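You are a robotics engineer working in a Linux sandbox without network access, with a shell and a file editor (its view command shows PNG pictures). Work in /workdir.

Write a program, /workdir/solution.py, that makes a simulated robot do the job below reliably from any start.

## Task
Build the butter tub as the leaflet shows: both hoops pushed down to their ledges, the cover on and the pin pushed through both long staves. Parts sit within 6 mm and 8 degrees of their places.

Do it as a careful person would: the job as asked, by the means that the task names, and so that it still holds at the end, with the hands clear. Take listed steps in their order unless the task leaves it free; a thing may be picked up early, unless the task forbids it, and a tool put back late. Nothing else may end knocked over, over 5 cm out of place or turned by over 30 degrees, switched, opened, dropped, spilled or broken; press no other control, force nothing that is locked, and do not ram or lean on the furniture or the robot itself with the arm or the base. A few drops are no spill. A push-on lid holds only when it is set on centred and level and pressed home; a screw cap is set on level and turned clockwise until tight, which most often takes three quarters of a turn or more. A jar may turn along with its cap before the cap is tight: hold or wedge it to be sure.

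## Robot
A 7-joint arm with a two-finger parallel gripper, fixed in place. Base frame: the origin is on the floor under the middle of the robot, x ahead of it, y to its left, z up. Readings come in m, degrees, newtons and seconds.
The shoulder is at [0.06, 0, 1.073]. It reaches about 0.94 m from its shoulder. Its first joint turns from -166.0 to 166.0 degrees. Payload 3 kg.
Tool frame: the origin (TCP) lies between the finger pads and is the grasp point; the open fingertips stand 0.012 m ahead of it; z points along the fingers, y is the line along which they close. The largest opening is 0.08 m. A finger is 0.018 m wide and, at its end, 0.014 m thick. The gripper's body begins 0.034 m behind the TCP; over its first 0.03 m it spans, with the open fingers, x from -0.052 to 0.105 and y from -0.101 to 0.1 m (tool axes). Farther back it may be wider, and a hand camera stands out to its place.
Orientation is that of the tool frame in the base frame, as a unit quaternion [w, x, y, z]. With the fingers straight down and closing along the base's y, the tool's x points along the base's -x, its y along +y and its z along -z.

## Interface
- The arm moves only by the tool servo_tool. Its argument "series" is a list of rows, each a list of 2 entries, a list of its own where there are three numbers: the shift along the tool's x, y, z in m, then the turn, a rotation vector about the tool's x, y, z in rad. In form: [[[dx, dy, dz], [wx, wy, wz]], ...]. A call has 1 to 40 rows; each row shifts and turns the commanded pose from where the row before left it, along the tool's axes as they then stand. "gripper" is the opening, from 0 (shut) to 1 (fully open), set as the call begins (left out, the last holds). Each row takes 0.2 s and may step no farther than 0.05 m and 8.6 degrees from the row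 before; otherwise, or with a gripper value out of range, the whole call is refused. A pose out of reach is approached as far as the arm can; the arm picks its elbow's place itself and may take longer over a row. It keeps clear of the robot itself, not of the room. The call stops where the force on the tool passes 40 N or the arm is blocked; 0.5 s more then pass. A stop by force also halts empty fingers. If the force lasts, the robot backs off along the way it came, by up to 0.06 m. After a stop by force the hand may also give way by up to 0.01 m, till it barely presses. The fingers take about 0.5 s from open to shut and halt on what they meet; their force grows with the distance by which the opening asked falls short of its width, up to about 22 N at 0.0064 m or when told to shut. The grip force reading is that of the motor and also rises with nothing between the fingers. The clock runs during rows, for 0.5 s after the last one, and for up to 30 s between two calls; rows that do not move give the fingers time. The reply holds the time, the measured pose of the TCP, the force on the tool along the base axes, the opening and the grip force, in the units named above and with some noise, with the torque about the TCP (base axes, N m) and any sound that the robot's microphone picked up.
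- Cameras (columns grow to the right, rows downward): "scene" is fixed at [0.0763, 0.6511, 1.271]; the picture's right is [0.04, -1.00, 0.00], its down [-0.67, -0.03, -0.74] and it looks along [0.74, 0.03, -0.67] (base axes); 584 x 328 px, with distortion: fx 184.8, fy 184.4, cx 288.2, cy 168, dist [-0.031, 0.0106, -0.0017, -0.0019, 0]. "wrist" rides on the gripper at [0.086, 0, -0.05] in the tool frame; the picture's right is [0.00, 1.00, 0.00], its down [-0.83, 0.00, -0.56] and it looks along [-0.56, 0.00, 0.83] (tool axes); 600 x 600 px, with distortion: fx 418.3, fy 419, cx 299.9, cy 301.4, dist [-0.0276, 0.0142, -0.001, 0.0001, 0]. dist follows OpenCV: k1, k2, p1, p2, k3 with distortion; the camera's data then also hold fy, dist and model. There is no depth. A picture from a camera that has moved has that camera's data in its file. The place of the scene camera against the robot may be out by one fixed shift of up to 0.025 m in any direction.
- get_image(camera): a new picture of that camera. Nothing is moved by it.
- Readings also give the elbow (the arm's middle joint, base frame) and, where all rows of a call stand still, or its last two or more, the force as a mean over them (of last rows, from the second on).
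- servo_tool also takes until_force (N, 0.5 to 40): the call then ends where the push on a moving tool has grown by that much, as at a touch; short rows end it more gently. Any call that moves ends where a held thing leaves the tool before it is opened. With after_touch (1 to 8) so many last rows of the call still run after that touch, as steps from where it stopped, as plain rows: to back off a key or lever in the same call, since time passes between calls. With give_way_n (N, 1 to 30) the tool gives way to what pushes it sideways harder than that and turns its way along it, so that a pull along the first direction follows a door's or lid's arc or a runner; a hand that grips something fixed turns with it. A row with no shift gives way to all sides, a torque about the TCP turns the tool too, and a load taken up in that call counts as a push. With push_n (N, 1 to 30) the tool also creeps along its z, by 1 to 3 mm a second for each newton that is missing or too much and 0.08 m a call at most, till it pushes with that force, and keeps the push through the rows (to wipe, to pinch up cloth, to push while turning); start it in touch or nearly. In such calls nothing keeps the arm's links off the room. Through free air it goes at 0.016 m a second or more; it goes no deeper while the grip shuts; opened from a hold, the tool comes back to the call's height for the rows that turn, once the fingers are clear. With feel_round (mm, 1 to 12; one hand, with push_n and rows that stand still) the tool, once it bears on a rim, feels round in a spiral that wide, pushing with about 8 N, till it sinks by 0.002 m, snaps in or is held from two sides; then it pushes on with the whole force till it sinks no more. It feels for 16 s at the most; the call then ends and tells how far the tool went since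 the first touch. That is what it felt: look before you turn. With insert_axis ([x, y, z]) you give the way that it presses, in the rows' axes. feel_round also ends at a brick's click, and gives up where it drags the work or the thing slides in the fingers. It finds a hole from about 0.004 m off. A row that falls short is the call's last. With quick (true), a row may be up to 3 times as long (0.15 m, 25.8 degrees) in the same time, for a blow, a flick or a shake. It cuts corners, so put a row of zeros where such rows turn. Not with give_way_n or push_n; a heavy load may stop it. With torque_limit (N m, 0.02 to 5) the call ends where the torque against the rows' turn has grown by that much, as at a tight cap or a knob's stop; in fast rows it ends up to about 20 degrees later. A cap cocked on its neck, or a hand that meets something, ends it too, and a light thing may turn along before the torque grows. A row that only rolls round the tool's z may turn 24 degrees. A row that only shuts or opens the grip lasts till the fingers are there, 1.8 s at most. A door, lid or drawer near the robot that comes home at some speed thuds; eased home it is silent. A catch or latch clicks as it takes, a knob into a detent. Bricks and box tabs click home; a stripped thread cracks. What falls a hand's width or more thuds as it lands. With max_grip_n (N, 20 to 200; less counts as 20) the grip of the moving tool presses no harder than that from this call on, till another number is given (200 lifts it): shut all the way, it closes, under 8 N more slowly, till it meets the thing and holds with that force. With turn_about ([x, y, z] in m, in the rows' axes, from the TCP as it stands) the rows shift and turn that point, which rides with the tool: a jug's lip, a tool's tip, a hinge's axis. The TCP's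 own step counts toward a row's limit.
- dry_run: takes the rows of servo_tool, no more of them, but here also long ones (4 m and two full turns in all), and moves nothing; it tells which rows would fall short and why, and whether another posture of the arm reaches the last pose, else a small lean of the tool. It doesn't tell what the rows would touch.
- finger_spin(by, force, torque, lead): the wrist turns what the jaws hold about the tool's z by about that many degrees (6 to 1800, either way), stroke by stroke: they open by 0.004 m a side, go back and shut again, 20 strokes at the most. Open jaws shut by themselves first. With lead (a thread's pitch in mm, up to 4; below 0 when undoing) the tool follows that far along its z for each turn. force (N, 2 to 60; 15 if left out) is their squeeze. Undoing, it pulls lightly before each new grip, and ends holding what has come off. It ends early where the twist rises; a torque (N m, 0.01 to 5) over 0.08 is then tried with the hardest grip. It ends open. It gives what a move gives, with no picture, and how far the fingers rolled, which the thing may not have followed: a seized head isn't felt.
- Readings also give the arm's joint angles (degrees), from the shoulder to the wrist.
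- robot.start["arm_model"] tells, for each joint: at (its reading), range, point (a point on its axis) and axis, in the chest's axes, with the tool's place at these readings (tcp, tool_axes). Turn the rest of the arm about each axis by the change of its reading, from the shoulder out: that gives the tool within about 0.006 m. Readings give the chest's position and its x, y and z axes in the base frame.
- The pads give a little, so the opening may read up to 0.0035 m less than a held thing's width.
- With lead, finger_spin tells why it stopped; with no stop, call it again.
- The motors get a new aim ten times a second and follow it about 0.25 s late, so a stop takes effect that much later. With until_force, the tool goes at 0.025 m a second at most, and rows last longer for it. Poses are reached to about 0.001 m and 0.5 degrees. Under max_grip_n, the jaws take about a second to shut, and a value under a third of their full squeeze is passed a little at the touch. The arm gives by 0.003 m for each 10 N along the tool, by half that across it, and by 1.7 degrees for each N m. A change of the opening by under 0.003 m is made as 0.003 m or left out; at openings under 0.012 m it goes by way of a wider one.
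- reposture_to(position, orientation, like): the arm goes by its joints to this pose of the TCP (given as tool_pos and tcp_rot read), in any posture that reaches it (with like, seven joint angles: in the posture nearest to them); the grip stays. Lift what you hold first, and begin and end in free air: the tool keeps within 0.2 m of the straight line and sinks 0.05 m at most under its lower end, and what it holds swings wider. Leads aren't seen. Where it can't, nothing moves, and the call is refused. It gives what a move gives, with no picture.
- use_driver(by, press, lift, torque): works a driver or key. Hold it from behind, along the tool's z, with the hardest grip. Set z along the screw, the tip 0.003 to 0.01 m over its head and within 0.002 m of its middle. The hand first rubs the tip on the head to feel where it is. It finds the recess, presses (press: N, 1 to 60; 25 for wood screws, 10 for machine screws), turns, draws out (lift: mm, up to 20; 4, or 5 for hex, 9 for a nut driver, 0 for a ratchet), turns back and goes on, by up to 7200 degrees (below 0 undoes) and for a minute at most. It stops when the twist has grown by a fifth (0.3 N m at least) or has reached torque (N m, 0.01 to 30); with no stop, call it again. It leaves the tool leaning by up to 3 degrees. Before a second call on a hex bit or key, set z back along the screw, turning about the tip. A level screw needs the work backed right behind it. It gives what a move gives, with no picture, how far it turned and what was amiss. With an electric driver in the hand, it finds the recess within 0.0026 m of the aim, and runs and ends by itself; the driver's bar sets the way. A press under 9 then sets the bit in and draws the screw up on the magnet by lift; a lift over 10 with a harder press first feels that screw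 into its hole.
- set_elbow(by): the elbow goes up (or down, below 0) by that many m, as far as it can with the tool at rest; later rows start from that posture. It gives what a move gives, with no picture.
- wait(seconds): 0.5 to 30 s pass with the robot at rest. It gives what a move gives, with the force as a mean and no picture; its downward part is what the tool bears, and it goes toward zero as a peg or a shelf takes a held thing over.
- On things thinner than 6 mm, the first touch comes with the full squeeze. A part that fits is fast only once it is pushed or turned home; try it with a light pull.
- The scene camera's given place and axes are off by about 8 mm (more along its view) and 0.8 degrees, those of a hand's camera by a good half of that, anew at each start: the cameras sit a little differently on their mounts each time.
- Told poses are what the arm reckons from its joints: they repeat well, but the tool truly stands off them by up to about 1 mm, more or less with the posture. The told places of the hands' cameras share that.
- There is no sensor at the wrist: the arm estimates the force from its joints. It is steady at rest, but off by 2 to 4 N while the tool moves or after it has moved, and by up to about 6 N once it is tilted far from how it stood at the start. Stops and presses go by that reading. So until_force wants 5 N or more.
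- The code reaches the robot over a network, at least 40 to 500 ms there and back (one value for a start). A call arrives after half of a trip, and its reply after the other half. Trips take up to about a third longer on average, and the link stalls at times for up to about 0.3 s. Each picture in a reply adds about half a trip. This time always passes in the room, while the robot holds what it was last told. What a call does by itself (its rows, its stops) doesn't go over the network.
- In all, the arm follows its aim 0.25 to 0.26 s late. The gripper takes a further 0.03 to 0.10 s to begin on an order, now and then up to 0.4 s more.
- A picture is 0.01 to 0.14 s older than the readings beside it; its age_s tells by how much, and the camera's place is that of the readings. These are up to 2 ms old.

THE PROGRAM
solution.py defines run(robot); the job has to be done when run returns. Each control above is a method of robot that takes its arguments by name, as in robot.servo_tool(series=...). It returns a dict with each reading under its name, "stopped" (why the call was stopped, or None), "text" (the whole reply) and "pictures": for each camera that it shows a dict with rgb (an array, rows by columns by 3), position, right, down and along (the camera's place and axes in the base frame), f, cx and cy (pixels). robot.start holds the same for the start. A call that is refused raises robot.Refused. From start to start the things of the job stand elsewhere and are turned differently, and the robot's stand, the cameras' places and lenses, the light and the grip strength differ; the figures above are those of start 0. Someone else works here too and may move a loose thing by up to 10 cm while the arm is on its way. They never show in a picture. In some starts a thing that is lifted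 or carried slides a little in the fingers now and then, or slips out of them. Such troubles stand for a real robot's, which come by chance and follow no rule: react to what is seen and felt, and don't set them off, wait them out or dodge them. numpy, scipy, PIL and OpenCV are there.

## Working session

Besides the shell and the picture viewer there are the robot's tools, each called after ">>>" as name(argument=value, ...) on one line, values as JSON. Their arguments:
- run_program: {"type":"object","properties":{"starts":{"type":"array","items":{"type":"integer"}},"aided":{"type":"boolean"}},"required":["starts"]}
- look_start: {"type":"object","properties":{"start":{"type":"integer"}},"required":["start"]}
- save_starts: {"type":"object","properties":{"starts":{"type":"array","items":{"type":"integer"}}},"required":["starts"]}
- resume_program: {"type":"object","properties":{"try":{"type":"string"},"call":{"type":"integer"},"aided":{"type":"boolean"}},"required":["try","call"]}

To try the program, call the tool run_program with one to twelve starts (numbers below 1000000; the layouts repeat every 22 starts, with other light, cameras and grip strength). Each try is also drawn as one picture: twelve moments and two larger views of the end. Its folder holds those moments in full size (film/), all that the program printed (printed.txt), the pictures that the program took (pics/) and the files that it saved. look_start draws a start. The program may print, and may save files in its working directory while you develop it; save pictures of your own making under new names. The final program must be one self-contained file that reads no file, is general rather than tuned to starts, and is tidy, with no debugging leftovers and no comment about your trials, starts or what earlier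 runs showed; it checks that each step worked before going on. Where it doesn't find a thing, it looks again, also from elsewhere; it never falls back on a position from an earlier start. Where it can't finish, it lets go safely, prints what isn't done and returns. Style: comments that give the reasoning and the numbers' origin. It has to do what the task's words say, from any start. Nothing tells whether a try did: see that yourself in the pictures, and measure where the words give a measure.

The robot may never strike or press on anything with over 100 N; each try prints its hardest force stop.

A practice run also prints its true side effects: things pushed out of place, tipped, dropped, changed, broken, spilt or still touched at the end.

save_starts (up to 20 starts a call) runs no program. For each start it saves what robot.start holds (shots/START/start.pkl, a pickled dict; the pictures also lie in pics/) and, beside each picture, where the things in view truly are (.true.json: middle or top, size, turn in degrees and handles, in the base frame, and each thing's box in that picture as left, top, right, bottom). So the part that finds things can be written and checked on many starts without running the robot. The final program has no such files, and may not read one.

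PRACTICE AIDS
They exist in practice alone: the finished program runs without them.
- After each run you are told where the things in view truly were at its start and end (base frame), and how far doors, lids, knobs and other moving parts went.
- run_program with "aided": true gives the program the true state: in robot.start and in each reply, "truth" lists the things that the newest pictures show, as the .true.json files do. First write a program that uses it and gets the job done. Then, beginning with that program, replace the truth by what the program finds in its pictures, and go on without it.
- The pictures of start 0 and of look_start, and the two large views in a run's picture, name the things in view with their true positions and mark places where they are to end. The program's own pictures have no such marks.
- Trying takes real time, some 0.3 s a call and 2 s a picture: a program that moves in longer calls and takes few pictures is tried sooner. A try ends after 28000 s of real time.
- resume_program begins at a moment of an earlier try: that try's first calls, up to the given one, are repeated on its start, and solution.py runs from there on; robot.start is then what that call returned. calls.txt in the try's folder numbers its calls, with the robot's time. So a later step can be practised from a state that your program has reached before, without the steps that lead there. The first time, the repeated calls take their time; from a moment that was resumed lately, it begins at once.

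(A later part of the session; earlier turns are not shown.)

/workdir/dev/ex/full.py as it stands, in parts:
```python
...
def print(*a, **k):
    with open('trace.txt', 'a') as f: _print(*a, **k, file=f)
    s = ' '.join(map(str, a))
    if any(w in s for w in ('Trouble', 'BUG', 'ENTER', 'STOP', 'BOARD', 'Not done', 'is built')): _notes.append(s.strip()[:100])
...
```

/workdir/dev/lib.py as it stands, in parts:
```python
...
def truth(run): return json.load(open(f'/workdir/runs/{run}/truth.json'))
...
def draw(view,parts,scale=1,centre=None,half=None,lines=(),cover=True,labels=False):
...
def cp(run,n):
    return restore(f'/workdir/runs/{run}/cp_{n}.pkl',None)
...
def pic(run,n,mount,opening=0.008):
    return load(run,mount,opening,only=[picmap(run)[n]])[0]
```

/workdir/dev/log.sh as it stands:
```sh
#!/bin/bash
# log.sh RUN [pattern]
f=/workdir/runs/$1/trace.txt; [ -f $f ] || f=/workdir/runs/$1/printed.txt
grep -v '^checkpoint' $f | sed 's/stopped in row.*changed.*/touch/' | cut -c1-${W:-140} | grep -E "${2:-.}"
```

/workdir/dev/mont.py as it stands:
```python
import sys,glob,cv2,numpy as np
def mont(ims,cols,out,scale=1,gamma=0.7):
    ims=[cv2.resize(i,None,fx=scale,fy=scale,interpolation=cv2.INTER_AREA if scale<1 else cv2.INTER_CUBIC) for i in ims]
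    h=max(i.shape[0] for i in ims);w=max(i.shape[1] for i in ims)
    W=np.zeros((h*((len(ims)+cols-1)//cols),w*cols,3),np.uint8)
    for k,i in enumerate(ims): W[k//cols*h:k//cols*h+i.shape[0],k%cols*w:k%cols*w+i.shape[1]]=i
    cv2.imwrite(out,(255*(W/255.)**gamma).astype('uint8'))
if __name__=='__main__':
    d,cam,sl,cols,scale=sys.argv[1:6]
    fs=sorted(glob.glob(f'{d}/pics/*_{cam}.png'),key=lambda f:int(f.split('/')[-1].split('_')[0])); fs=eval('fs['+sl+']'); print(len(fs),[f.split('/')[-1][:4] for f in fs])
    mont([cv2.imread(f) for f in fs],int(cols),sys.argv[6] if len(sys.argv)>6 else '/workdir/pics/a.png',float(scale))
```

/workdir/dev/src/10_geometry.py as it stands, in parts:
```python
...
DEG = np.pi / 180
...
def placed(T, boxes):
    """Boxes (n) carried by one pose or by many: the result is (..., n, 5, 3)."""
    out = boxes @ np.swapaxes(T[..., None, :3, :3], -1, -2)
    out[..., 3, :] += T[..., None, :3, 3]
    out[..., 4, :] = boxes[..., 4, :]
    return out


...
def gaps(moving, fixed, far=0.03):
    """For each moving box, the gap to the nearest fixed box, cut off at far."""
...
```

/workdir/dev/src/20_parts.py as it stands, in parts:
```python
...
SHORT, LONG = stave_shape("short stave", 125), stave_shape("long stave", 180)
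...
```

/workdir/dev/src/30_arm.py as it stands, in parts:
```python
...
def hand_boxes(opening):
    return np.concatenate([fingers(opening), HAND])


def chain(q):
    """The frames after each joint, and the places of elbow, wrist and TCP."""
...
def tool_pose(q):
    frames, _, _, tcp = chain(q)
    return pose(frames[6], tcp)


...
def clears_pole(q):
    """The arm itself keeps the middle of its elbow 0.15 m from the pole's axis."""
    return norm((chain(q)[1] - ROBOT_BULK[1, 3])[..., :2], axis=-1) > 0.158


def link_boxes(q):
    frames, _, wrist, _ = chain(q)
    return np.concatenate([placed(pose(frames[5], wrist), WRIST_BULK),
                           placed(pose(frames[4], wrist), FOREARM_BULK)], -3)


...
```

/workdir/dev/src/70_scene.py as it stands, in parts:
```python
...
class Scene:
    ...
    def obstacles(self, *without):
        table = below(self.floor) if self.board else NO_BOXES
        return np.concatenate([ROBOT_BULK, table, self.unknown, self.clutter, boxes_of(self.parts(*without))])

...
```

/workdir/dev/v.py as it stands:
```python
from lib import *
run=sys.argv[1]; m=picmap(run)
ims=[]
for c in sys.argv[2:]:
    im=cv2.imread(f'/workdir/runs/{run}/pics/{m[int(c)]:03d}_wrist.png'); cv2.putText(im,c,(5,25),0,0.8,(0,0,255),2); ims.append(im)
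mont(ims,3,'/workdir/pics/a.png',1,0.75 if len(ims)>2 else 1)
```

>>> run_program(starts=[0,4,5,6], aided=true)

```text
start 0: the program ran to its end; ended at 1330 s after 791 calls; force stops 0; side effects: none; picture: runs/034_start0/film.png
truly, at the start (base frame, m): long stave middle [0.381, 0.594, 0.734], turned 12.0 degrees; short stave middle [0.177, 0.463, 0.731], turned -53.0 degrees; short stave middle [0.421, 0.486, 0.754], turned -147.0 degrees; short stave middle [0.349, 0.367, 0.753], turned -148.0 degrees; short stave middle [0.483, 0.135, 0.746], turned 120.0 degrees; long stave middle [0.245, 0.66, 0.727], turned -30.0 degrees; short stave middle [0.477, 0.227, 0.736], turned 48.0 degrees; short stave middle [0.402, 0.523, 0.792], turned -112.0 degrees; short stave middle [0.457, 0.205, 0.753], turned 139.0 degrees; short stave middle [0.5, 0.316, 0.792], turned -115.0 degrees; light hoop middle [0.735, 0.149, 0.738], turned -45.0 degrees; dark hoop middle [0.756, -0.138, 0.738], turned -125.0 degrees; tub cover middle [0.897, 0.043, 0.746], turned -67.0 degrees; locking pin middle [0.575, 0.455, 0.733], turned -128.0 degrees; stave board middle [0.559, 0.219, 0.736], turned -45.0 degrees; tub bottom middle [0.594, 0.255, 0.744], turned -45.0 degrees
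truly, at the end (base frame, m): long stave middle [0.548, 0.295, 0.825], turned 135.0 degrees; short stave middle [0.599, 0.19, 0.797], turned -81.0 degrees; short stave middle [0.647, 0.279, 0.797], turned 27.0 degrees; short stave middle [0.62, 0.306, 0.797], turned 63.0 degrees; short stave middle [0.223, 0.313, 0.737], turned -124.0 degrees; long stave middle [0.635, 0.206, 0.825], turned -46.0 degrees; short stave middle [0.536, 0.224, 0.797], turned -152.0 degrees; short stave middle [0.652, 0.241, 0.797], turned -8.0 degrees; short stave middle [0.53, 0.261, 0.797], turned 171.0 degrees; short stave middle [0.582, 0.312, 0.797], turned 99.0 degrees; dark hoop middle [0.758, -0.14, 0.738], turned -124.0 degrees; tub cover middle [0.896, 0.042, 0.746], turned -67.0 degrees; locking pin middle [0.572, 0.452, 0.734], turned -128.0 degrees; stave board middle [0.557, 0.216, 0.736], turned -44.0 degrees; tub bottom middle [0.592, 0.251, 0.744], turned -44.0 degrees
[207 t351 c46] ENTER FAILED
[577 t978 c74] Trouble: held as it is, the short stave cannot be put there
[577 t978 c74] Trouble: held as it is, the short stave cannot be put there
[577 t978 c75] Trouble: held as it is, the short stave cannot be put there
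[704 t1183 c83] Trouble: seen closely, the short stave cannot be taken as planned
[742 t1249 c86] ENTER FAILED
BOARD moved [ 0.9 -4.2 -0. ] [0.  0.  0.5]
[768 t1284 c89] Trouble: the short stave slipped out of the fingers
[775 t1297 c91] Trouble: no clear way for the arm
[788 t1319 c93] Trouble: held as it is, the short stave cannot be put there
[788 t1319 c95] Trouble: held as it is, the short stave cannot be put there
[788 t1319 c95] Trouble: held as it is, the short stave cannot be put there
[791 t1330 c95] Trouble: no clear way for the arm
Not done: the staves, putting the light hoop on, pushing the light hoop down, putting the dark hoop

start 4: the program ran to its end; ended at 1491 s after 974 calls; force stops 0; side effects: none; picture: runs/034_start4/film.png
truly, at the start (base frame, m): long stave middle [0.432, 0.504, 0.751], turned 45.0 degrees; short stave middle [0.093, 0.629, 0.731], turned 71.0 degrees; short stave middle [0.439, 0.597, 0.735], turned 45.0 degrees; short stave middle [0.378, 0.387, 0.736], turned 26.0 degrees; short stave middle [0.107, 0.545, 0.729], turned -63.0 degrees; long stave middle [0.117, 0.683, 0.727], turned -1.0 degrees; short stave middle [0.348, 0.677, 0.733], turned 45.0 degrees; short stave middle [0.29, 0.633, 0.75], turned -145.0 degrees; short stave middle [0.317, 0.488, 0.758], turned -135.0 degrees; short stave middle [0.24, 0.503, 0.792], turned -92.0 degrees; light hoop middle [0.695, 0.231, 0.738], turned 72.0 degrees; dark hoop middle [0.678, -0.046, 0.738], turned -128.0 degrees; tub cover middle [0.855, 0.096, 0.746], turned -68.0 degrees; locking pin middle [0.401, 0.222, 0.747], turned -45.0 degrees; stave board middle [0.488, 0.29, 0.736], turned -45.0 degrees; tub bottom middle [0.523, 0.325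, 0.744], turned -45.0 degrees
truly, at the end (base frame, m): long stave middle [0.566, 0.282, 0.825], turned -44.0 degrees; short stave middle [0.513, 0.385, 0.797], turned 100.0 degrees; short stave middle [0.462, 0.334, 0.797], turned 171.0 degrees; short stave middle [0.495, 0.27, 0.797], turned -117.0 degrees; short stave middle [0.468, 0.296, 0.797], turned -153.0 degrees; long stave middle [0.479, 0.368, 0.825], turned 135.0 degrees; light hoop middle [0.522, 0.326, 0.797], turned 26.0 degrees; dark hoop middle [0.523, 0.326, 0.84], turned -120.0 degrees; tub cover middle [0.523, 0.325, 0.869], turned 135.0 degrees; locking pin middle [0.526, 0.322, 0.892], turned -45.0 degrees; tub bottom middle [0.523, 0.325, 0.744], turned -45.0 degrees; stave board middle [0.488, 0.29, 0.736], turned -45.0 degrees; butter tub leaflet middle [0.848, 0.368, 0.853], turned -45.0 degrees
[497 t760 c62] Trouble: seen closely, the short stave cannot be taken as planned
The tub is built.

start 5: the program ran to its end; ended at 2014 s after 1336 calls; force stops 0; side effects: none; picture: runs/034_start5/film.png
truly, at the start (base frame, m): long stave middle [0.202, 0.815, 0.725], turned -45.0 degrees; short stave middle [0.444, 0.377, 0.736], turned -91.0 degrees; short stave middle [0.546, 0.587, 0.736], turned 102.0 degrees; short stave middle [0.552, 0.26, 0.736], turned -97.0 degrees; short stave middle [0.186, 0.677, 0.736], turned 135.0 degrees; long stave middle [0.395, 0.569, 0.759], turned 163.0 degrees; short stave middle [0.308, 0.571, 0.792], turned -71.0 degrees; short stave middle [0.403, 0.445, 0.752], turned -41.0 degrees; short stave middle [0.294, 0.715, 0.759], turned -138.0 degrees; short stave middle [0.403, 0.731, 0.736], turned -118.0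 degrees; light hoop middle [0.753, 0.347, 0.738], turned -135.0 degrees; dark hoop middle [0.623, 0.137, 0.738], turned 132.0 degrees; tub cover middle [0.825, 0.083, 0.745], turned 105.0 degrees; locking pin middle [0.436, 0.328, 0.747], turned -45.0 degrees; stave board middle [0.523, 0.396, 0.736], turned -45.0 degrees
truly, at the end (base frame, m): long stave middle [0.515, 0.475, 0.825], turned 135.0 degrees; short stave middle [0.504, 0.404, 0.797], turned -153.0 degrees; short stave middle [0.498, 0.441, 0.797], turned 171.0 degrees; long stave middle [0.601, 0.389, 0.825], turned -45.0 degrees; short stave middle [0.549, 0.492, 0.797], turned 99.0 degrees; short stave middle [0.53, 0.377, 0.797], turned -117.0 degrees; light hoop middle [0.558, 0.432, 0.798], turned 15.0 degrees; dark hoop middle [0.558, 0.433, 0.841], turned -18.0 degrees; tub cover middle [0.557, 0.433, 0.869], turned -45.0 degrees; locking pin middle [0.562, 0.426, 0.892], turned -45.0 degrees; tub bottom middle [0.558, 0.432, 0.744], turned -45.0 degrees; stave board middle [0.523, 0.396, 0.736], turned -45.0 degrees; butter tub leaflet middle [0.873, 0.524, 0.853], turned -51.0 degrees
[205 t300 c49] Trouble: the long stave slipped out of the fingers
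[562 t852 c72] STOP servo_tool [-0.7  0.7  0.2] stopped in row 4: the held thing left the tool; the 
[589 t885 c74] Trouble: the short stave slipped out of the fingers
[609 t915 c76] STOP servo_tool [ 0.5  0.4 -0.5] stopped in row 3: the held thing left the tool; the 
[638 t948 c78] Trouble: the short stave slipped out of the fingers
[655 t975 c81] Trouble: held as it is, the short stave cannot be put there
[655 t975 c81] Trouble: held as it is, the short stave cannot be put there
[768 t1154 c90] Trouble: seen closely, the short stave cannot be taken as planned
[803 t1211 c95] Trouble: seen closely, the short stave cannot be taken as planned
[822 t1238 c97] Trouble: held as it is, the short stave cannot be put there
[824 t1243 c97] STOP reposture_to [1.  1.3 1. ] the held thing left the tool; the commanded pose is 
[852 t1274 c99] Trouble: the short stave slipped out of the fingers
[1300 t1972 c126] ENTER FAILED
The tub is built.

start 6: the program ran to its end; ended at 1779 s after 1165 calls; force stops 0; side effects: none; picture: runs/034_start6/film.png
truly, at the start (base frame, m): long stave middle [0.174, 0.573, 0.74], turned 131.0 degrees; short stave middle [0.389, 0.339, 0.792], turned -45.0 degrees; short stave middle [0.348, 0.469, 0.75], turned -18.0 degrees; short stave middle [0.45, 0.323, 0.736], turned -95.0 degrees; short stave middle [0.201, 0.644, 0.727], turned 141.0 degrees; long stave middle [0.375, 0.639, 0.735], turned -145.0 degrees; short stave middle [0.376, 0.426, 0.75], turned 165.0 degrees; short stave middle [0.347, 0.557, 0.759], turned 56.0 degrees; short stave middle [0.564, 0.466, 0.736], turned -158.0 degrees; short stave middle [0.166, 0.549, 0.727], turned -49.0 degrees; light hoop middle [0.778, 0.221, 0.738], turned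 -132.0 degrees; dark hoop middle [0.703, 0.006, 0.738], turned 120.0 degrees; tub cover middle [0.875, 0.106, 0.746], turned 130.0 degrees; locking pin middle [0.551, 0.199, 0.738], turned 150.0 degrees; stave board middle [0.559, 0.29, 0.736], turned -45.0 degrees; tub bottom middle [0.594, 0.325, 0.744], turned -45.0 degrees
truly, at the end (base frame, m): long stave middle [0.638, 0.28, 0.825], turned -46.0 degrees; short stave middle [0.586, 0.385, 0.798], turned 98.0 degrees; short stave middle [0.566, 0.27, 0.797], turned -118.0 degrees; short stave middle [0.604, 0.263, 0.797], turned -82.0 degrees; short stave middle [0.534, 0.335, 0.798], turned 171.0 degrees; long stave middle [0.552, 0.368, 0.825], turned 134.0 degrees; short stave middle [0.54, 0.297, 0.798], turned -153.0 degrees; light hoop middle [0.595, 0.325, 0.797], turned -11.0 degrees; dark hoop middle [0.596, 0.325, 0.84], turned 165.0 degrees; tub cover middle [0.596, 0.325, 0.869], turned -46.0 degrees; locking pin middle [0.598, 0.322, 0.892], turned -46.0 degrees; tub bottom middle [0.595, 0.325, 0.744], turned -45.0 degrees; stave board middle [0.559, 0.291, 0.736], turned -45.0 degrees
[461 t708 c63] Trouble: the fingers did not get hold of the short stave
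[489 t741 c66] Trouble: the short stave was not where it had been seen
[1014 t1560 c93] ENTER FAILED
The tub is built.
```

```bash
cd /workdir/dev; W=230 ./log.sh 034_start0 | sed -n '/SEARCH/p;/^\[187/,/^\[2[3-5]/p' | head -50; echo ...; W=200 ./log.sh 034_start0 | awk '/^\[55[0-9]|^\[56[0-9]/{f=1} f' | grep -v '^   tub\|^  TUB' | head -120
```

```text
[86 t116 c37] SEARCH 24 missing {} strays 0 UNSEEN [('address label', [710.0, 81.0, 65.0], 0), ('pasta box', [700.0, -59.0, 20.0], 0), ('wrapped cheese', [680.0, -154.0, 10.0], 0)] UNTRUE []
[605 t1030 c76] SEARCH 7 missing {} strays 0 UNSEEN [] UNTRUE []
[768 t1284 c89] SEARCH 7 missing {} strays 0 UNSEEN [] UNTRUE []
...
[559 t947 c74] MOVE short stave (165,-149,7) up [-1.   -0.   -0.08] -> None (-375,-135,62) c2.4
   update short stave True s0.75 2 [ 0.7  1.5 -0.3] [ 0.2 -1.  -5.5]
  take w40 at [-1. -1. 67.] way [ 0.99  0.1  -0.  ] down -1.00 shallow
   glance [ 0.  -0.  -0.1]
   held s0.81   [577 t978 c74] in hand gap 38.8 True [-0.6 -1.8  0.9] [0.1 0.5 2.1]
[577 t978 c74] Trouble: held as it is, the short stave cannot be put there
[577 t978 c74] Trouble: held as it is, the short stave cannot be put there
[577 t978 c75] Trouble: held as it is, the short stave cannot be put there
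   feel short 1.9 F [-0.5 -0.6  1. ] None
   update light hoop True s0.65 5 [0.1 0.1 0.2] [ 0.2  0.2 -0. ]
   update dark hoop True s0.78 6 [ 0.2  0.2 -0.1] [ 0.1 -0.  -0. ]
   update short stave True s0.74 6 [-0.4 -1.6  0. ] [-1.5  0.8  0.7]
[605 t1030 c76] SEARCH 7 missing {} strays 0 UNSEEN [] UNTRUE []
[614 t1043 c78] MOVE short stave (214,-152,7) up [-0.99 -0.09 -0.07] -> None (-375,-135,62) c2.8
   update short stave True s0.78 2 [-0.1 -0.2  0.4] [ 0.1  0.2 -0.1]
  take w40 at [-1. -1. 67.] way [ 1.    0.09 -0.  ] down -1.00 shallow
   glance [ 0.2  0.  -0.3]
   feel short 1.9 F [-0.2 -1.   1.9] touch
   held s0.88   [632 t1072 c78] in hand gap 38.8 True [-0.3 -0.7 -0.3] [-0.1 -0.1  2.5]
   held s0.86   [638 t1083 c79] in hand gap 38.8 True [0.1 0.2 0. ] [-0.1 -0.  -0.1]
   feel short 4.5 F [ 1.2 -2.1  1.7] touch
[641 t1092 c79] MOVE short stave (-375,-135,63) up [ 0. -0.  1.] -> 7 (-21,-60,68) c0.5
   update short stave True s0.58 2 [ 0.9  0.7 -0.3] [ 0.3 -0.4 -0.3]
  take w8 at [  4.   0. 111.] way [ 0.  0. -1.] down -1.00 
   glance [-0.1  0.1 -0. ]
   held s0.69   [658 t1114 c79] in hand gap 7.6 True [-0.1  0.7 -0.7] [-0.5  0.  -0.7]
   held s0.72   [661 t1120 c79] in hand gap 7.6 True [-0.4 -0.4  0.4] [ 0.3 -0.1  0.1]
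   feel short 3.9 F [-0.1 -1.   1.3] touch
   update light hoop True s0.66 4 [-0.  -0.   0.4] [-0.5 -0.2 -0. ]
   update short stave True s0.66 6 [ 0.1 -0.1 -0.2] [0.3 0.2 0. ]
   update pin True s0.53 5 [-0.   0.3 -2. ] [-0.1 -0.7 -2.2]
[695 t1167 c82] MOVE short stave (6,-163,17) up [ 0.8 -0.6  0. ] -> None (-375,-135,62) c3.7
   update short stave True s0.62 2 [-0.4  0.3  0.2] [-0.   0.4  0. ]
[704 t1183 c83] Trouble: seen closely, the short stave cannot be taken as planned
[704 t1183 c84] MOVE short stave (6,-163,17) up [ 0.8  -0.6   0.01] -> slide (-3,-172,7) cinf
   update short stave True s0.62 2 [-0. -0.  0.] [-0. -0. -0.]
   glance [0.  0.1 0.2]
   feel short 13.9 F [-1.9 -1.1  1.1] touch
   update short stave True s0.65 2 [0.3 2.5 0.2] [-0.7  0.7 -4.2]
[720 t1209 c85] MOVE short stave (3,-162,16) up [ 0.84 -0.54  0.01] -> None (-375,-135,62) c3.4
   update short stave True s0.66 2 [-0. -0. -0.] [-0. -0.  0.]
  take w40 at [18. -2. 43.] way [-0.9   0.26 -0.34] down -0.90 shallow
   glance [ 0.  0. -0.]
   feel short 1.5 F [-1.  -0.6 -1. ] touch
   held s0.73   [734 t1232 c86] in hand gap 39.6 True [ 0.6  1.4 -0.7] [-0.1 -0.5 -1.4]
   held s0.71   [740 t1242 c86] in hand gap 39.6 True [ 0.4 -0.2  0.2] [ 0.1 -0.2  0. ]
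   feel short 5.2 F [3.8 0.2 1.1] touch
   feel short 1.7 F [ 1.4 -1.7 -1.2] None
  [742 t1249 c86] ENTER FAILED
   BOARD moved [ 0.9 -4.2 -0. ] [0.  0.  0.5]
[768 t1284 c89] SEARCH 7 missing {} strays 0 UNSEEN [] UNTRUE []
[768 t1284 c89] Trouble: the short stave slipped out of the fingers
[768 t1284 c90] MOVE short stave (-367,-149,65) up [ 0.17 -0.26  0.95] -> 8 (17,-61,68) c2.4
   update short stave True s0.56 2 [-0.1  0.3 -0.8] [ 0.1 -0.1 -0.3]
  take w11 at [ 6.  0. 96.] way [ 0.   -0.1  -0.99] down -0.92 
[775 t1297 c91] Trouble: no clear way for the arm
[775 t1297 c91] MOVE short stave (-367,-148,64) up [ 0.17 -0.25  0.95] -> 8 (17,-61,68) c2.3
   update short stave True s0.56 2 [-0. -0.  0.] [-0.  0.  0.]
  take w8 at [  4.   4. 117.] way [ 0.   -0.1  -0.99] down -0.92 
   glance [-0.1  0.2  0.3]
   held s0.61   [788 t1319 c93] in hand gap 7.4 True [-0.2 -0.5  0.3] [-0.2  0.   0. ]
[788 t1319 c93] Trouble: held as it is, the short stave cannot be put there
[788 t1319 c95] Trouble: held as it is, the short stave cannot be put there
[788 t1319 c95] Trouble: held as it is, the short stave cannot be put there
   feel short 124.8 F [-2.  -0.9  3.5] touch
[791 t1330 c95] Trouble: no clear way for the arm
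GIVING UP (dev)
GIVING UP (dev)
GIVING UP (dev)
GIVING UP (dev)
GIVING UP (dev)
GIVING UP (dev)
GIVING UP (dev)
GIVING UP (dev)
GIVING UP (dev)
GIVING UP (dev)
GIVING UP (dev)
GIVING UP (dev)
GIVING UP (dev)
GIVING UP (dev)
GIVING UP (dev)
GIVING UP (dev)
GIVING UP (dev)
GIVING UP (dev)
GIVING UP (dev)
GIVING UP (dev)
GIVING UP (dev)
GIVING UP (dev)
GIVING UP (dev)
Not done: the staves, putting the light hoop on, pushing the light hoop down, putting the dark hoop on, pushing the dark hoop down, putting the cover on, putting the pin on.
```

```bash
cd /workdir/dev && W=150 ./log.sh 034_start0 | sed -n '/^\[17[0-9]/,/^\[2[3-5]/p' | grep -v TUB | head -30; sed -n '732,748p' ../runs/034_start0/calls.txt | tr '\n' ';'; python - <<'E'
import json
last=None
for n,T in map(json.loads,open('/workdir/runs/034_start0/truth.txt')):
    for x in T:
        if 'board' in x['name'] and x['centre']!=last: print(n,x['centre'],x['yaw']); last=x['centre']
E
python v.py 034_start0 729 734 740 744
```

```text
732 1230.8 s servo_tool;733 1231.8 s servo_tool;734 1232.1 s get_image;735 1235.0 s servo_tool;736 1237.5 s reposture_to;737 1239.9 s reposture_to;738 1241.1 s servo_tool;739 1242.1 s servo_tool;740 1242.4 s get_image;741 1246.4 s servo_tool;742 1249.2 s servo_tool;743 1250.2 s servo_tool;744 1250.5 s get_image;745 1251.8 s servo_tool;746 1254.1 s servo_tool;747 1258.6 s servo_tool;748 1260.5 s servo_tool;2 [0.559, 0.219, 0.736] -45.0
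744 [0.557, 0.216, 0.736] -44.0
788 [0.557, 0.215, 0.736] -44.0Traceback (most recent call last):
  File "/workdir/dev/v.py", line 5, in <module>
    im=cv2.imread(f'/workdir/runs/{run}/pics/{m[int(c)]:03d}_wrist.png'); cv2.putText(im,c,(5,25),0,0.8,(0,0,255),2); ims.append(im)
                                              ~^^^^^^^^
KeyError: 729
```

View /workdir/pics/a.png

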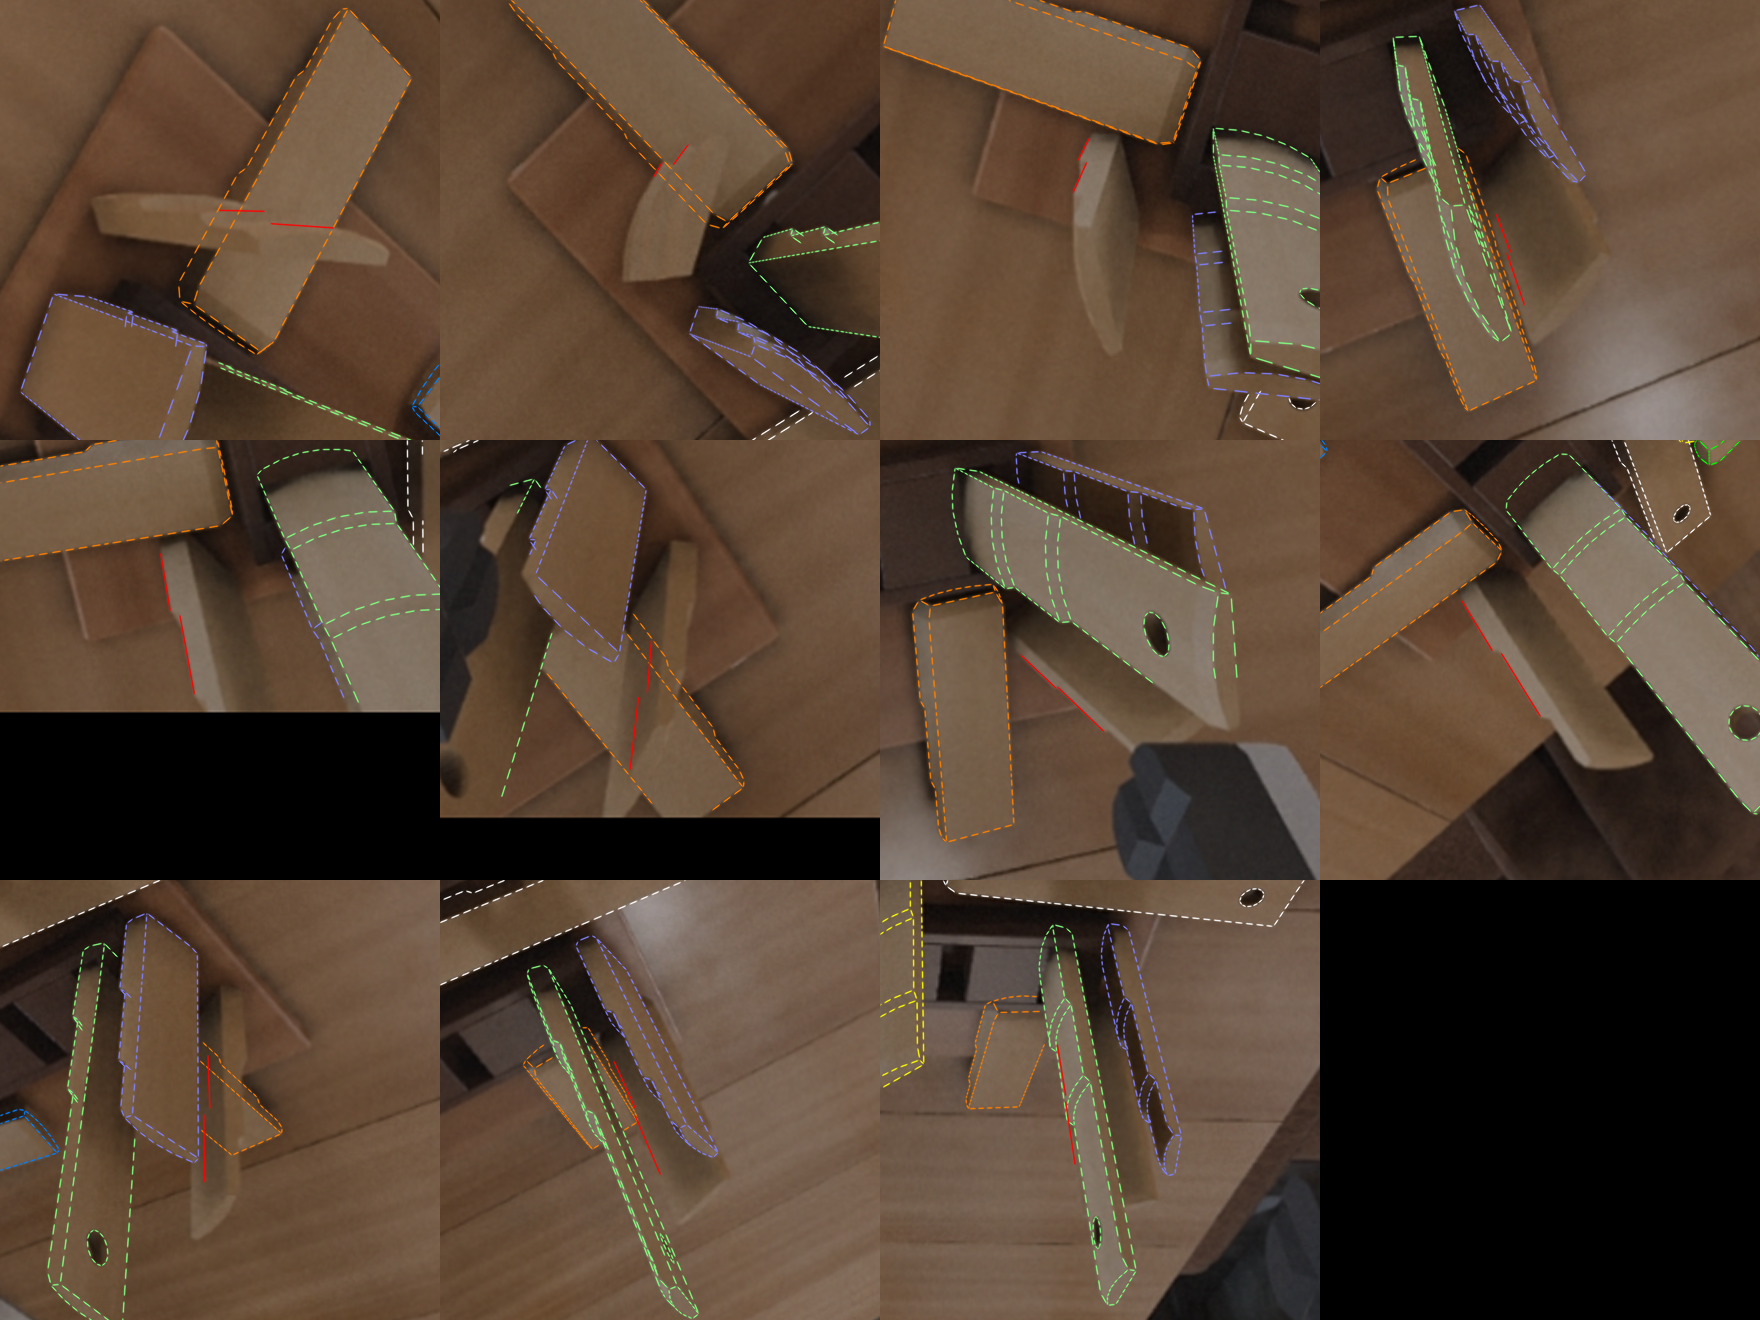

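```bash
cd /workdir/dev && grep -E '^\[(577|734|740|744|788|791),' ../runs/034_start0/q.txt; cat > t4.py <<'E'
from lib import *
run='034_start0'
Q={c:(np.array(q)*DEG,g) for c,q,g in map(json.loads,open(f'/workdir/runs/{run}/q.txt'))}
job=cp(run,720); sc=job.scene; cal=job.arm.calibration
ims=[draw(pic(run,n,cal,None),[sc.board]) for n in (734,740,744)]
mont(ims,3,'/workdir/pics/a.png',1,1)
st=[p for p in sc.loose if p.shape is SHORT][0]
for n in (577,740,744,788):
    q,g=Q[n]; obs=sc.obstacles(st)
    B=np.concatenate([placed(tool_pose(q),hand_boxes(g)),link_boxes(q)])
    G=np.array([gaps(B,o[None],0.05) for o in obs]); j,i=np.unravel_index(G.argmin(),G.shape)
    print(n,tool_pose(q)[:3,3],tool_pose(q)[:3,2],'room',G.min(),'box',i,'obs',j,clears_pole(q),chain(q)[1],chain(q)[2])
E
python t4.py
```

```text
[577, [8.7, 26.6, -4.3, 127.9, -4.1, 25.0, 84.0], 0.0388]
[734, [64.8, 25.0, -34.0, 153.7, 21.9, -13.6, -16.8], 0.0396]
[740, [85.6, 45.2, -1.7, 100.8, -33.2, 98.1, -20.1], 0.0396]
[744, [85.0, 45.1, -1.0, 101.2, -33.9, 98.1, -20.2], 0.0]
[788, [44.5, -7.3, 35.9, 163.6, 65.5, -0.3, -27.6], 0.0074]
577 [0.604  0.0365 0.8021] [ 0.0162 -0.0626 -0.9979] room 0.04195063697673415 box 10 obs 102 True [0.2735 0.0264 1.3187] [0.5137 0.0363 1.0081]
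740 [0.2274 0.4329 0.8178] [ 0.472  -0.8154 -0.3351] room 0.048126012234974064 box 9 obs 30 True [0.0841 0.2813 1.2372] [0.1174 0.5626 0.9651]
744 [0.2281 0.4313 0.8172] [ 0.4778 -0.8133 -0.3319] room 0.04618229890157627 box 9 obs 30 True [0.086  0.2809 1.2376] [0.1174 0.5608 0.964 ]
788 [0.2183 0.3626 0.9015] [ 0.1377  0.3637 -0.9213] room -0.011090154817079239 box 14 obs 0 True [0.0447 0.0528 1.3949] [0.1064 0.2676 1.0719]
```

View /workdir/pics/a.png

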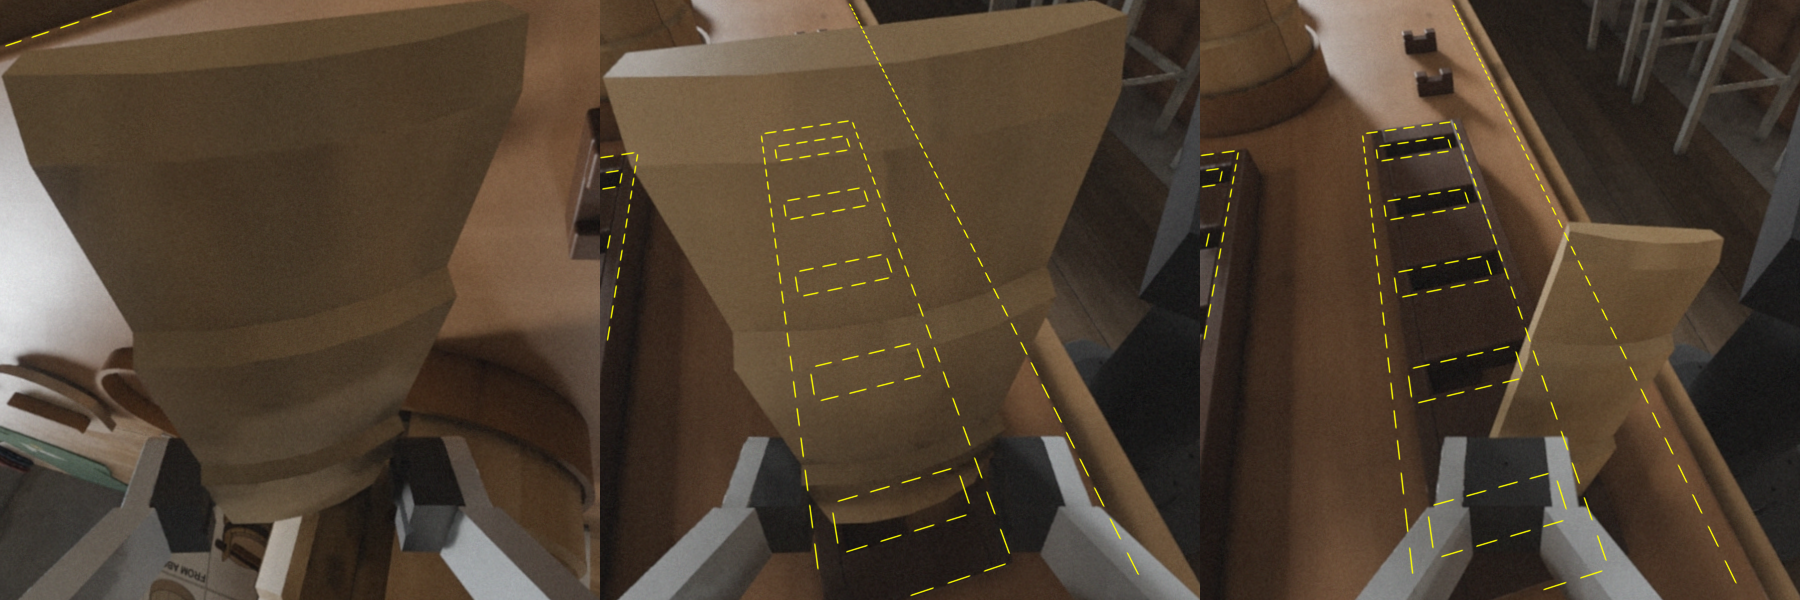

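```bash
cd /workdir/dev; wc -l src/*.py; cat src/30_arm.py
```

```text
   186 src/10_geometry.py
   219 src/20_parts.py
   133 src/30_arm.py
   327 src/40_vision.py
   476 src/50_finding.py
   193 src/60_motion.py
   417 src/70_scene.py
   313 src/80_grasps.py
   239 src/82_places.py
   160 src/84_plans.py
   291 src/86_hand.py
   153 src/90_job.py
  3107 total
# ------------------------------------------------------------------ the arm's kinematics and bulk
# Link vectors with all joints at 0, as they follow from robot.start["arm_model"].

SHOULDER = np.array([0.06, 0.0, 1.073])
UPPER_ARM = np.array([0.0825, 0.0, 0.316])
FOREARM = np.array([-0.0825, 0.0, 0.384])
WRIST_TO_TCP = np.array([-0.088, 0.0, 0.207])
LIMITS = DEG * np.array([[-164, 164], [-99, 99], [-164, 164], [6, 174],
                         [-164, 164], [-33, 179], [-209, 119]], float)
FULL_OPENING = 0.08

# The hand in the tool frame. The outer spans are the data sheet's; the steps
# between them were measured in pictures of the hand.
HAND = np.array([
    box((-21, 21), (-101, 101), (-64, -34)),     # body, near the fingers
    box((-26, 26), (-104, 102), (-104, -64)),    # body, behind
    box((-32, 32), (-70, 70), (-104, -76)),      # body, round the flange
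    box((-52, -20), (-23, 23), (-95, -46)),      # box on its back
    box((72, 106), (-17, 17), (-85, -44)),       # camera
    box((30, 80), (-8, 8), (-108, -66)),         # camera's stalk
    box((-45, 45), (-102, 45), (-158, -100)),    # flange with its grip
])
WRIST_BULK = np.array([box((-132, 48), (-56, 56), (-82, 51))])
FOREARM_BULK = np.array([box((-56, 56), (-60, 130), (-260, 53))])
# The robot's own column, and the pole on the back left corner of its stand, in the base frame.
ROBOT_BULK = np.array([box((-160, 160), (-150, 150), (600, 1200)), box((-200, -145), (142, 198), (700, 1800))])
# The wrist camera in the tool frame: its right, down and along axes and its place.
CAMERA = pose(axes((-0.56, 0, 0.83), (0, 1, 0)), (0.086, 0, -0.05))


def fingers(opening):
    """Each finger as three boxes: it is 14 mm thick at its end and 27 mm at its root."""
    y = opening / 2 / MM
    return np.array([box((-w, w), (s * y, s * (y + thick)), z) for s in (-1, 1)
                     for w, thick, z in ((9, 14, (0, 12)), (9.5, 18, (-12, 0)), (11, 27, (-34, -12)))])


def hand_boxes(opening):
    return np.concatenate([fingers(opening), HAND])


def chain(q):
    """The frames after each joint, and the places of elbow, wrist and TCP."""
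    frames = [rot(2, q[..., 0])]
    for joint, axis in enumerate((1, 2, 1, 2, 1, 2), 1):
        frames.append(frames[-1] @ rot(axis, q[..., joint]))
    elbow = SHOULDER + frames[2] @ UPPER_ARM
    wrist = elbow + frames[3] @ FOREARM
    return frames, elbow, wrist, wrist + frames[5] @ WRIST_TO_TCP


def tool_pose(q):
    frames, _, _, tcp = chain(q)
    return pose(frames[6], tcp)


def joint_axes(q):
    """The direction of each joint's axis, and a point on it."""
    frames, elbow, wrist, tcp = chain(q)
    return np.array([F[:, 2 - k % 2] for k, F in enumerate(frames)]), np.array([SHOULDER] * 3 + [elbow, wrist, wrist, tcp])


def clears_pole(q):
    """The arm itself keeps the middle of its elbow 0.15 m from the pole's axis."""
    return norm((chain(q)[1] - ROBOT_BULK[1, 3])[..., :2], axis=-1) > 0.158


def link_boxes(q):
    frames, _, wrist, _ = chain(q)
    return np.concatenate([placed(pose(frames[5], wrist), WRIST_BULK),
                           placed(pose(frames[4], wrist), FOREARM_BULK)], -3)


def joint_room(q):
    return np.minimum(q - LIMITS[:, 0], LIMITS[:, 1] - q)


def posture_cost(q):
    """Low for an upright elbow, far from the joints' stops and from full stretch (joint 4 at 27 degrees)."""
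    return (0.5 * q[..., 2] ** 2 + 0.1 * q[..., 4] ** 2
            + 15 * (np.maximum(0, 0.35 - joint_room(q)) ** 2).sum(-1)
            + 8 * np.maximum(0, 55 * DEG - q[..., 3]) ** 2)


def postures(T, steps=110):
    """All postures that reach a pose, best first. For a given joint 7 the rest has a closed form."""
    q7 = np.linspace(*LIMITS[6], steps)
    R6 = T[:3, :3] @ rot(2, -q7)
    to_wrist = T[:3, 3] - R6 @ WRIST_TO_TCP - SHOULDER
    a, b = norm(UPPER_ARM), norm(FOREARM)
    straight = np.arctan2(UPPER_ARM[0], UPPER_ARM[2]) - np.arctan2(FOREARM[0], FOREARM[2])
    with np.errstate(invalid="ignore"):
        q4 = straight + np.arccos((dot(to_wrist, to_wrist) - a * a - b * b) / (2 * a * b))
        in4 = rot(1, -q4) @ UPPER_ARM + FOREARM
        in6 = (to_wrist[:, None] @ R6)[:, 0]
        q5 = np.arcsin(-in6[:, 1] / in4[:, 0])
    k = np.tile(np.flatnonzero(np.isfinite(q5)), 2)
    q5 = q5[k]
    q5[len(k) // 2:] = -q5[len(k) // 2:] % (2 * np.pi) - np.pi
    q6 = np.arctan2(in4[k, 0] * np.cos(q5), in4[k, 2]) - np.arctan2(in6[k, 0], in6[k, 2])
    q6 = (q6 + np.pi / 2) % (2 * np.pi) - np.pi / 2
    R3 = R6[k] @ rot(1, -q6) @ rot(2, -q5) @ rot(1, -q4[k])
    q = np.concatenate([np.stack([
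        np.arctan2(s * R3[:, 1, 2], s * R3[:, 0, 2]), s * np.arccos(np.clip(R3[:, 2, 2], -1, 1)),
        np.arctan2(s * R3[:, 2, 1], -s * R3[:, 2, 0]), q4[k], q5, q6, q7[k]], -1) for s in (1, -1)])
    q = q[(joint_room(q).min(1) > 6 * DEG) & (q[:, 3] > 36 * DEG) & (np.abs(q[:, 2]) < 75 * DEG)]
    q = q[clears_pole(q)]
    return q[np.argsort(posture_cost(q))]


def follow(q, poses):
    """The postures along close-set poses by least joint motion, as the servo goes; None if it cannot."""
    out = []
    for T in poses:
        before = q
        for _ in range(10):
            frames, _, _, tcp = chain(q)
            E = T[:3, :3] @ frames[6].T
            error = np.r_[T[:3, 3] - tcp, (E - E.T)[[2, 0, 1], [1, 2, 0]] / 2]
            if norm(error) < 0.002:
                break
            spin, pivots = joint_axes(q)
            J = np.hstack([np.cross(spin, tcp - pivots), spin]).T
            free = J.T * np.clip(joint_room(q) / (14 * DEG), 0, 1)[:, None] ** 4       # a joint near its stop does less
            q = q + free @ np.linalg.solve(J @ free + 2e-5 * np.eye(6), error)
        else:
            return None
        if joint_room(q).min() < 2 * DEG or q[3] < 32 * DEG or np.abs(q - before).max() > 25 * DEG:
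            return None
        out.append(q)
    return np.array(out) if clears_pole(np.array(out)).all() else None
```

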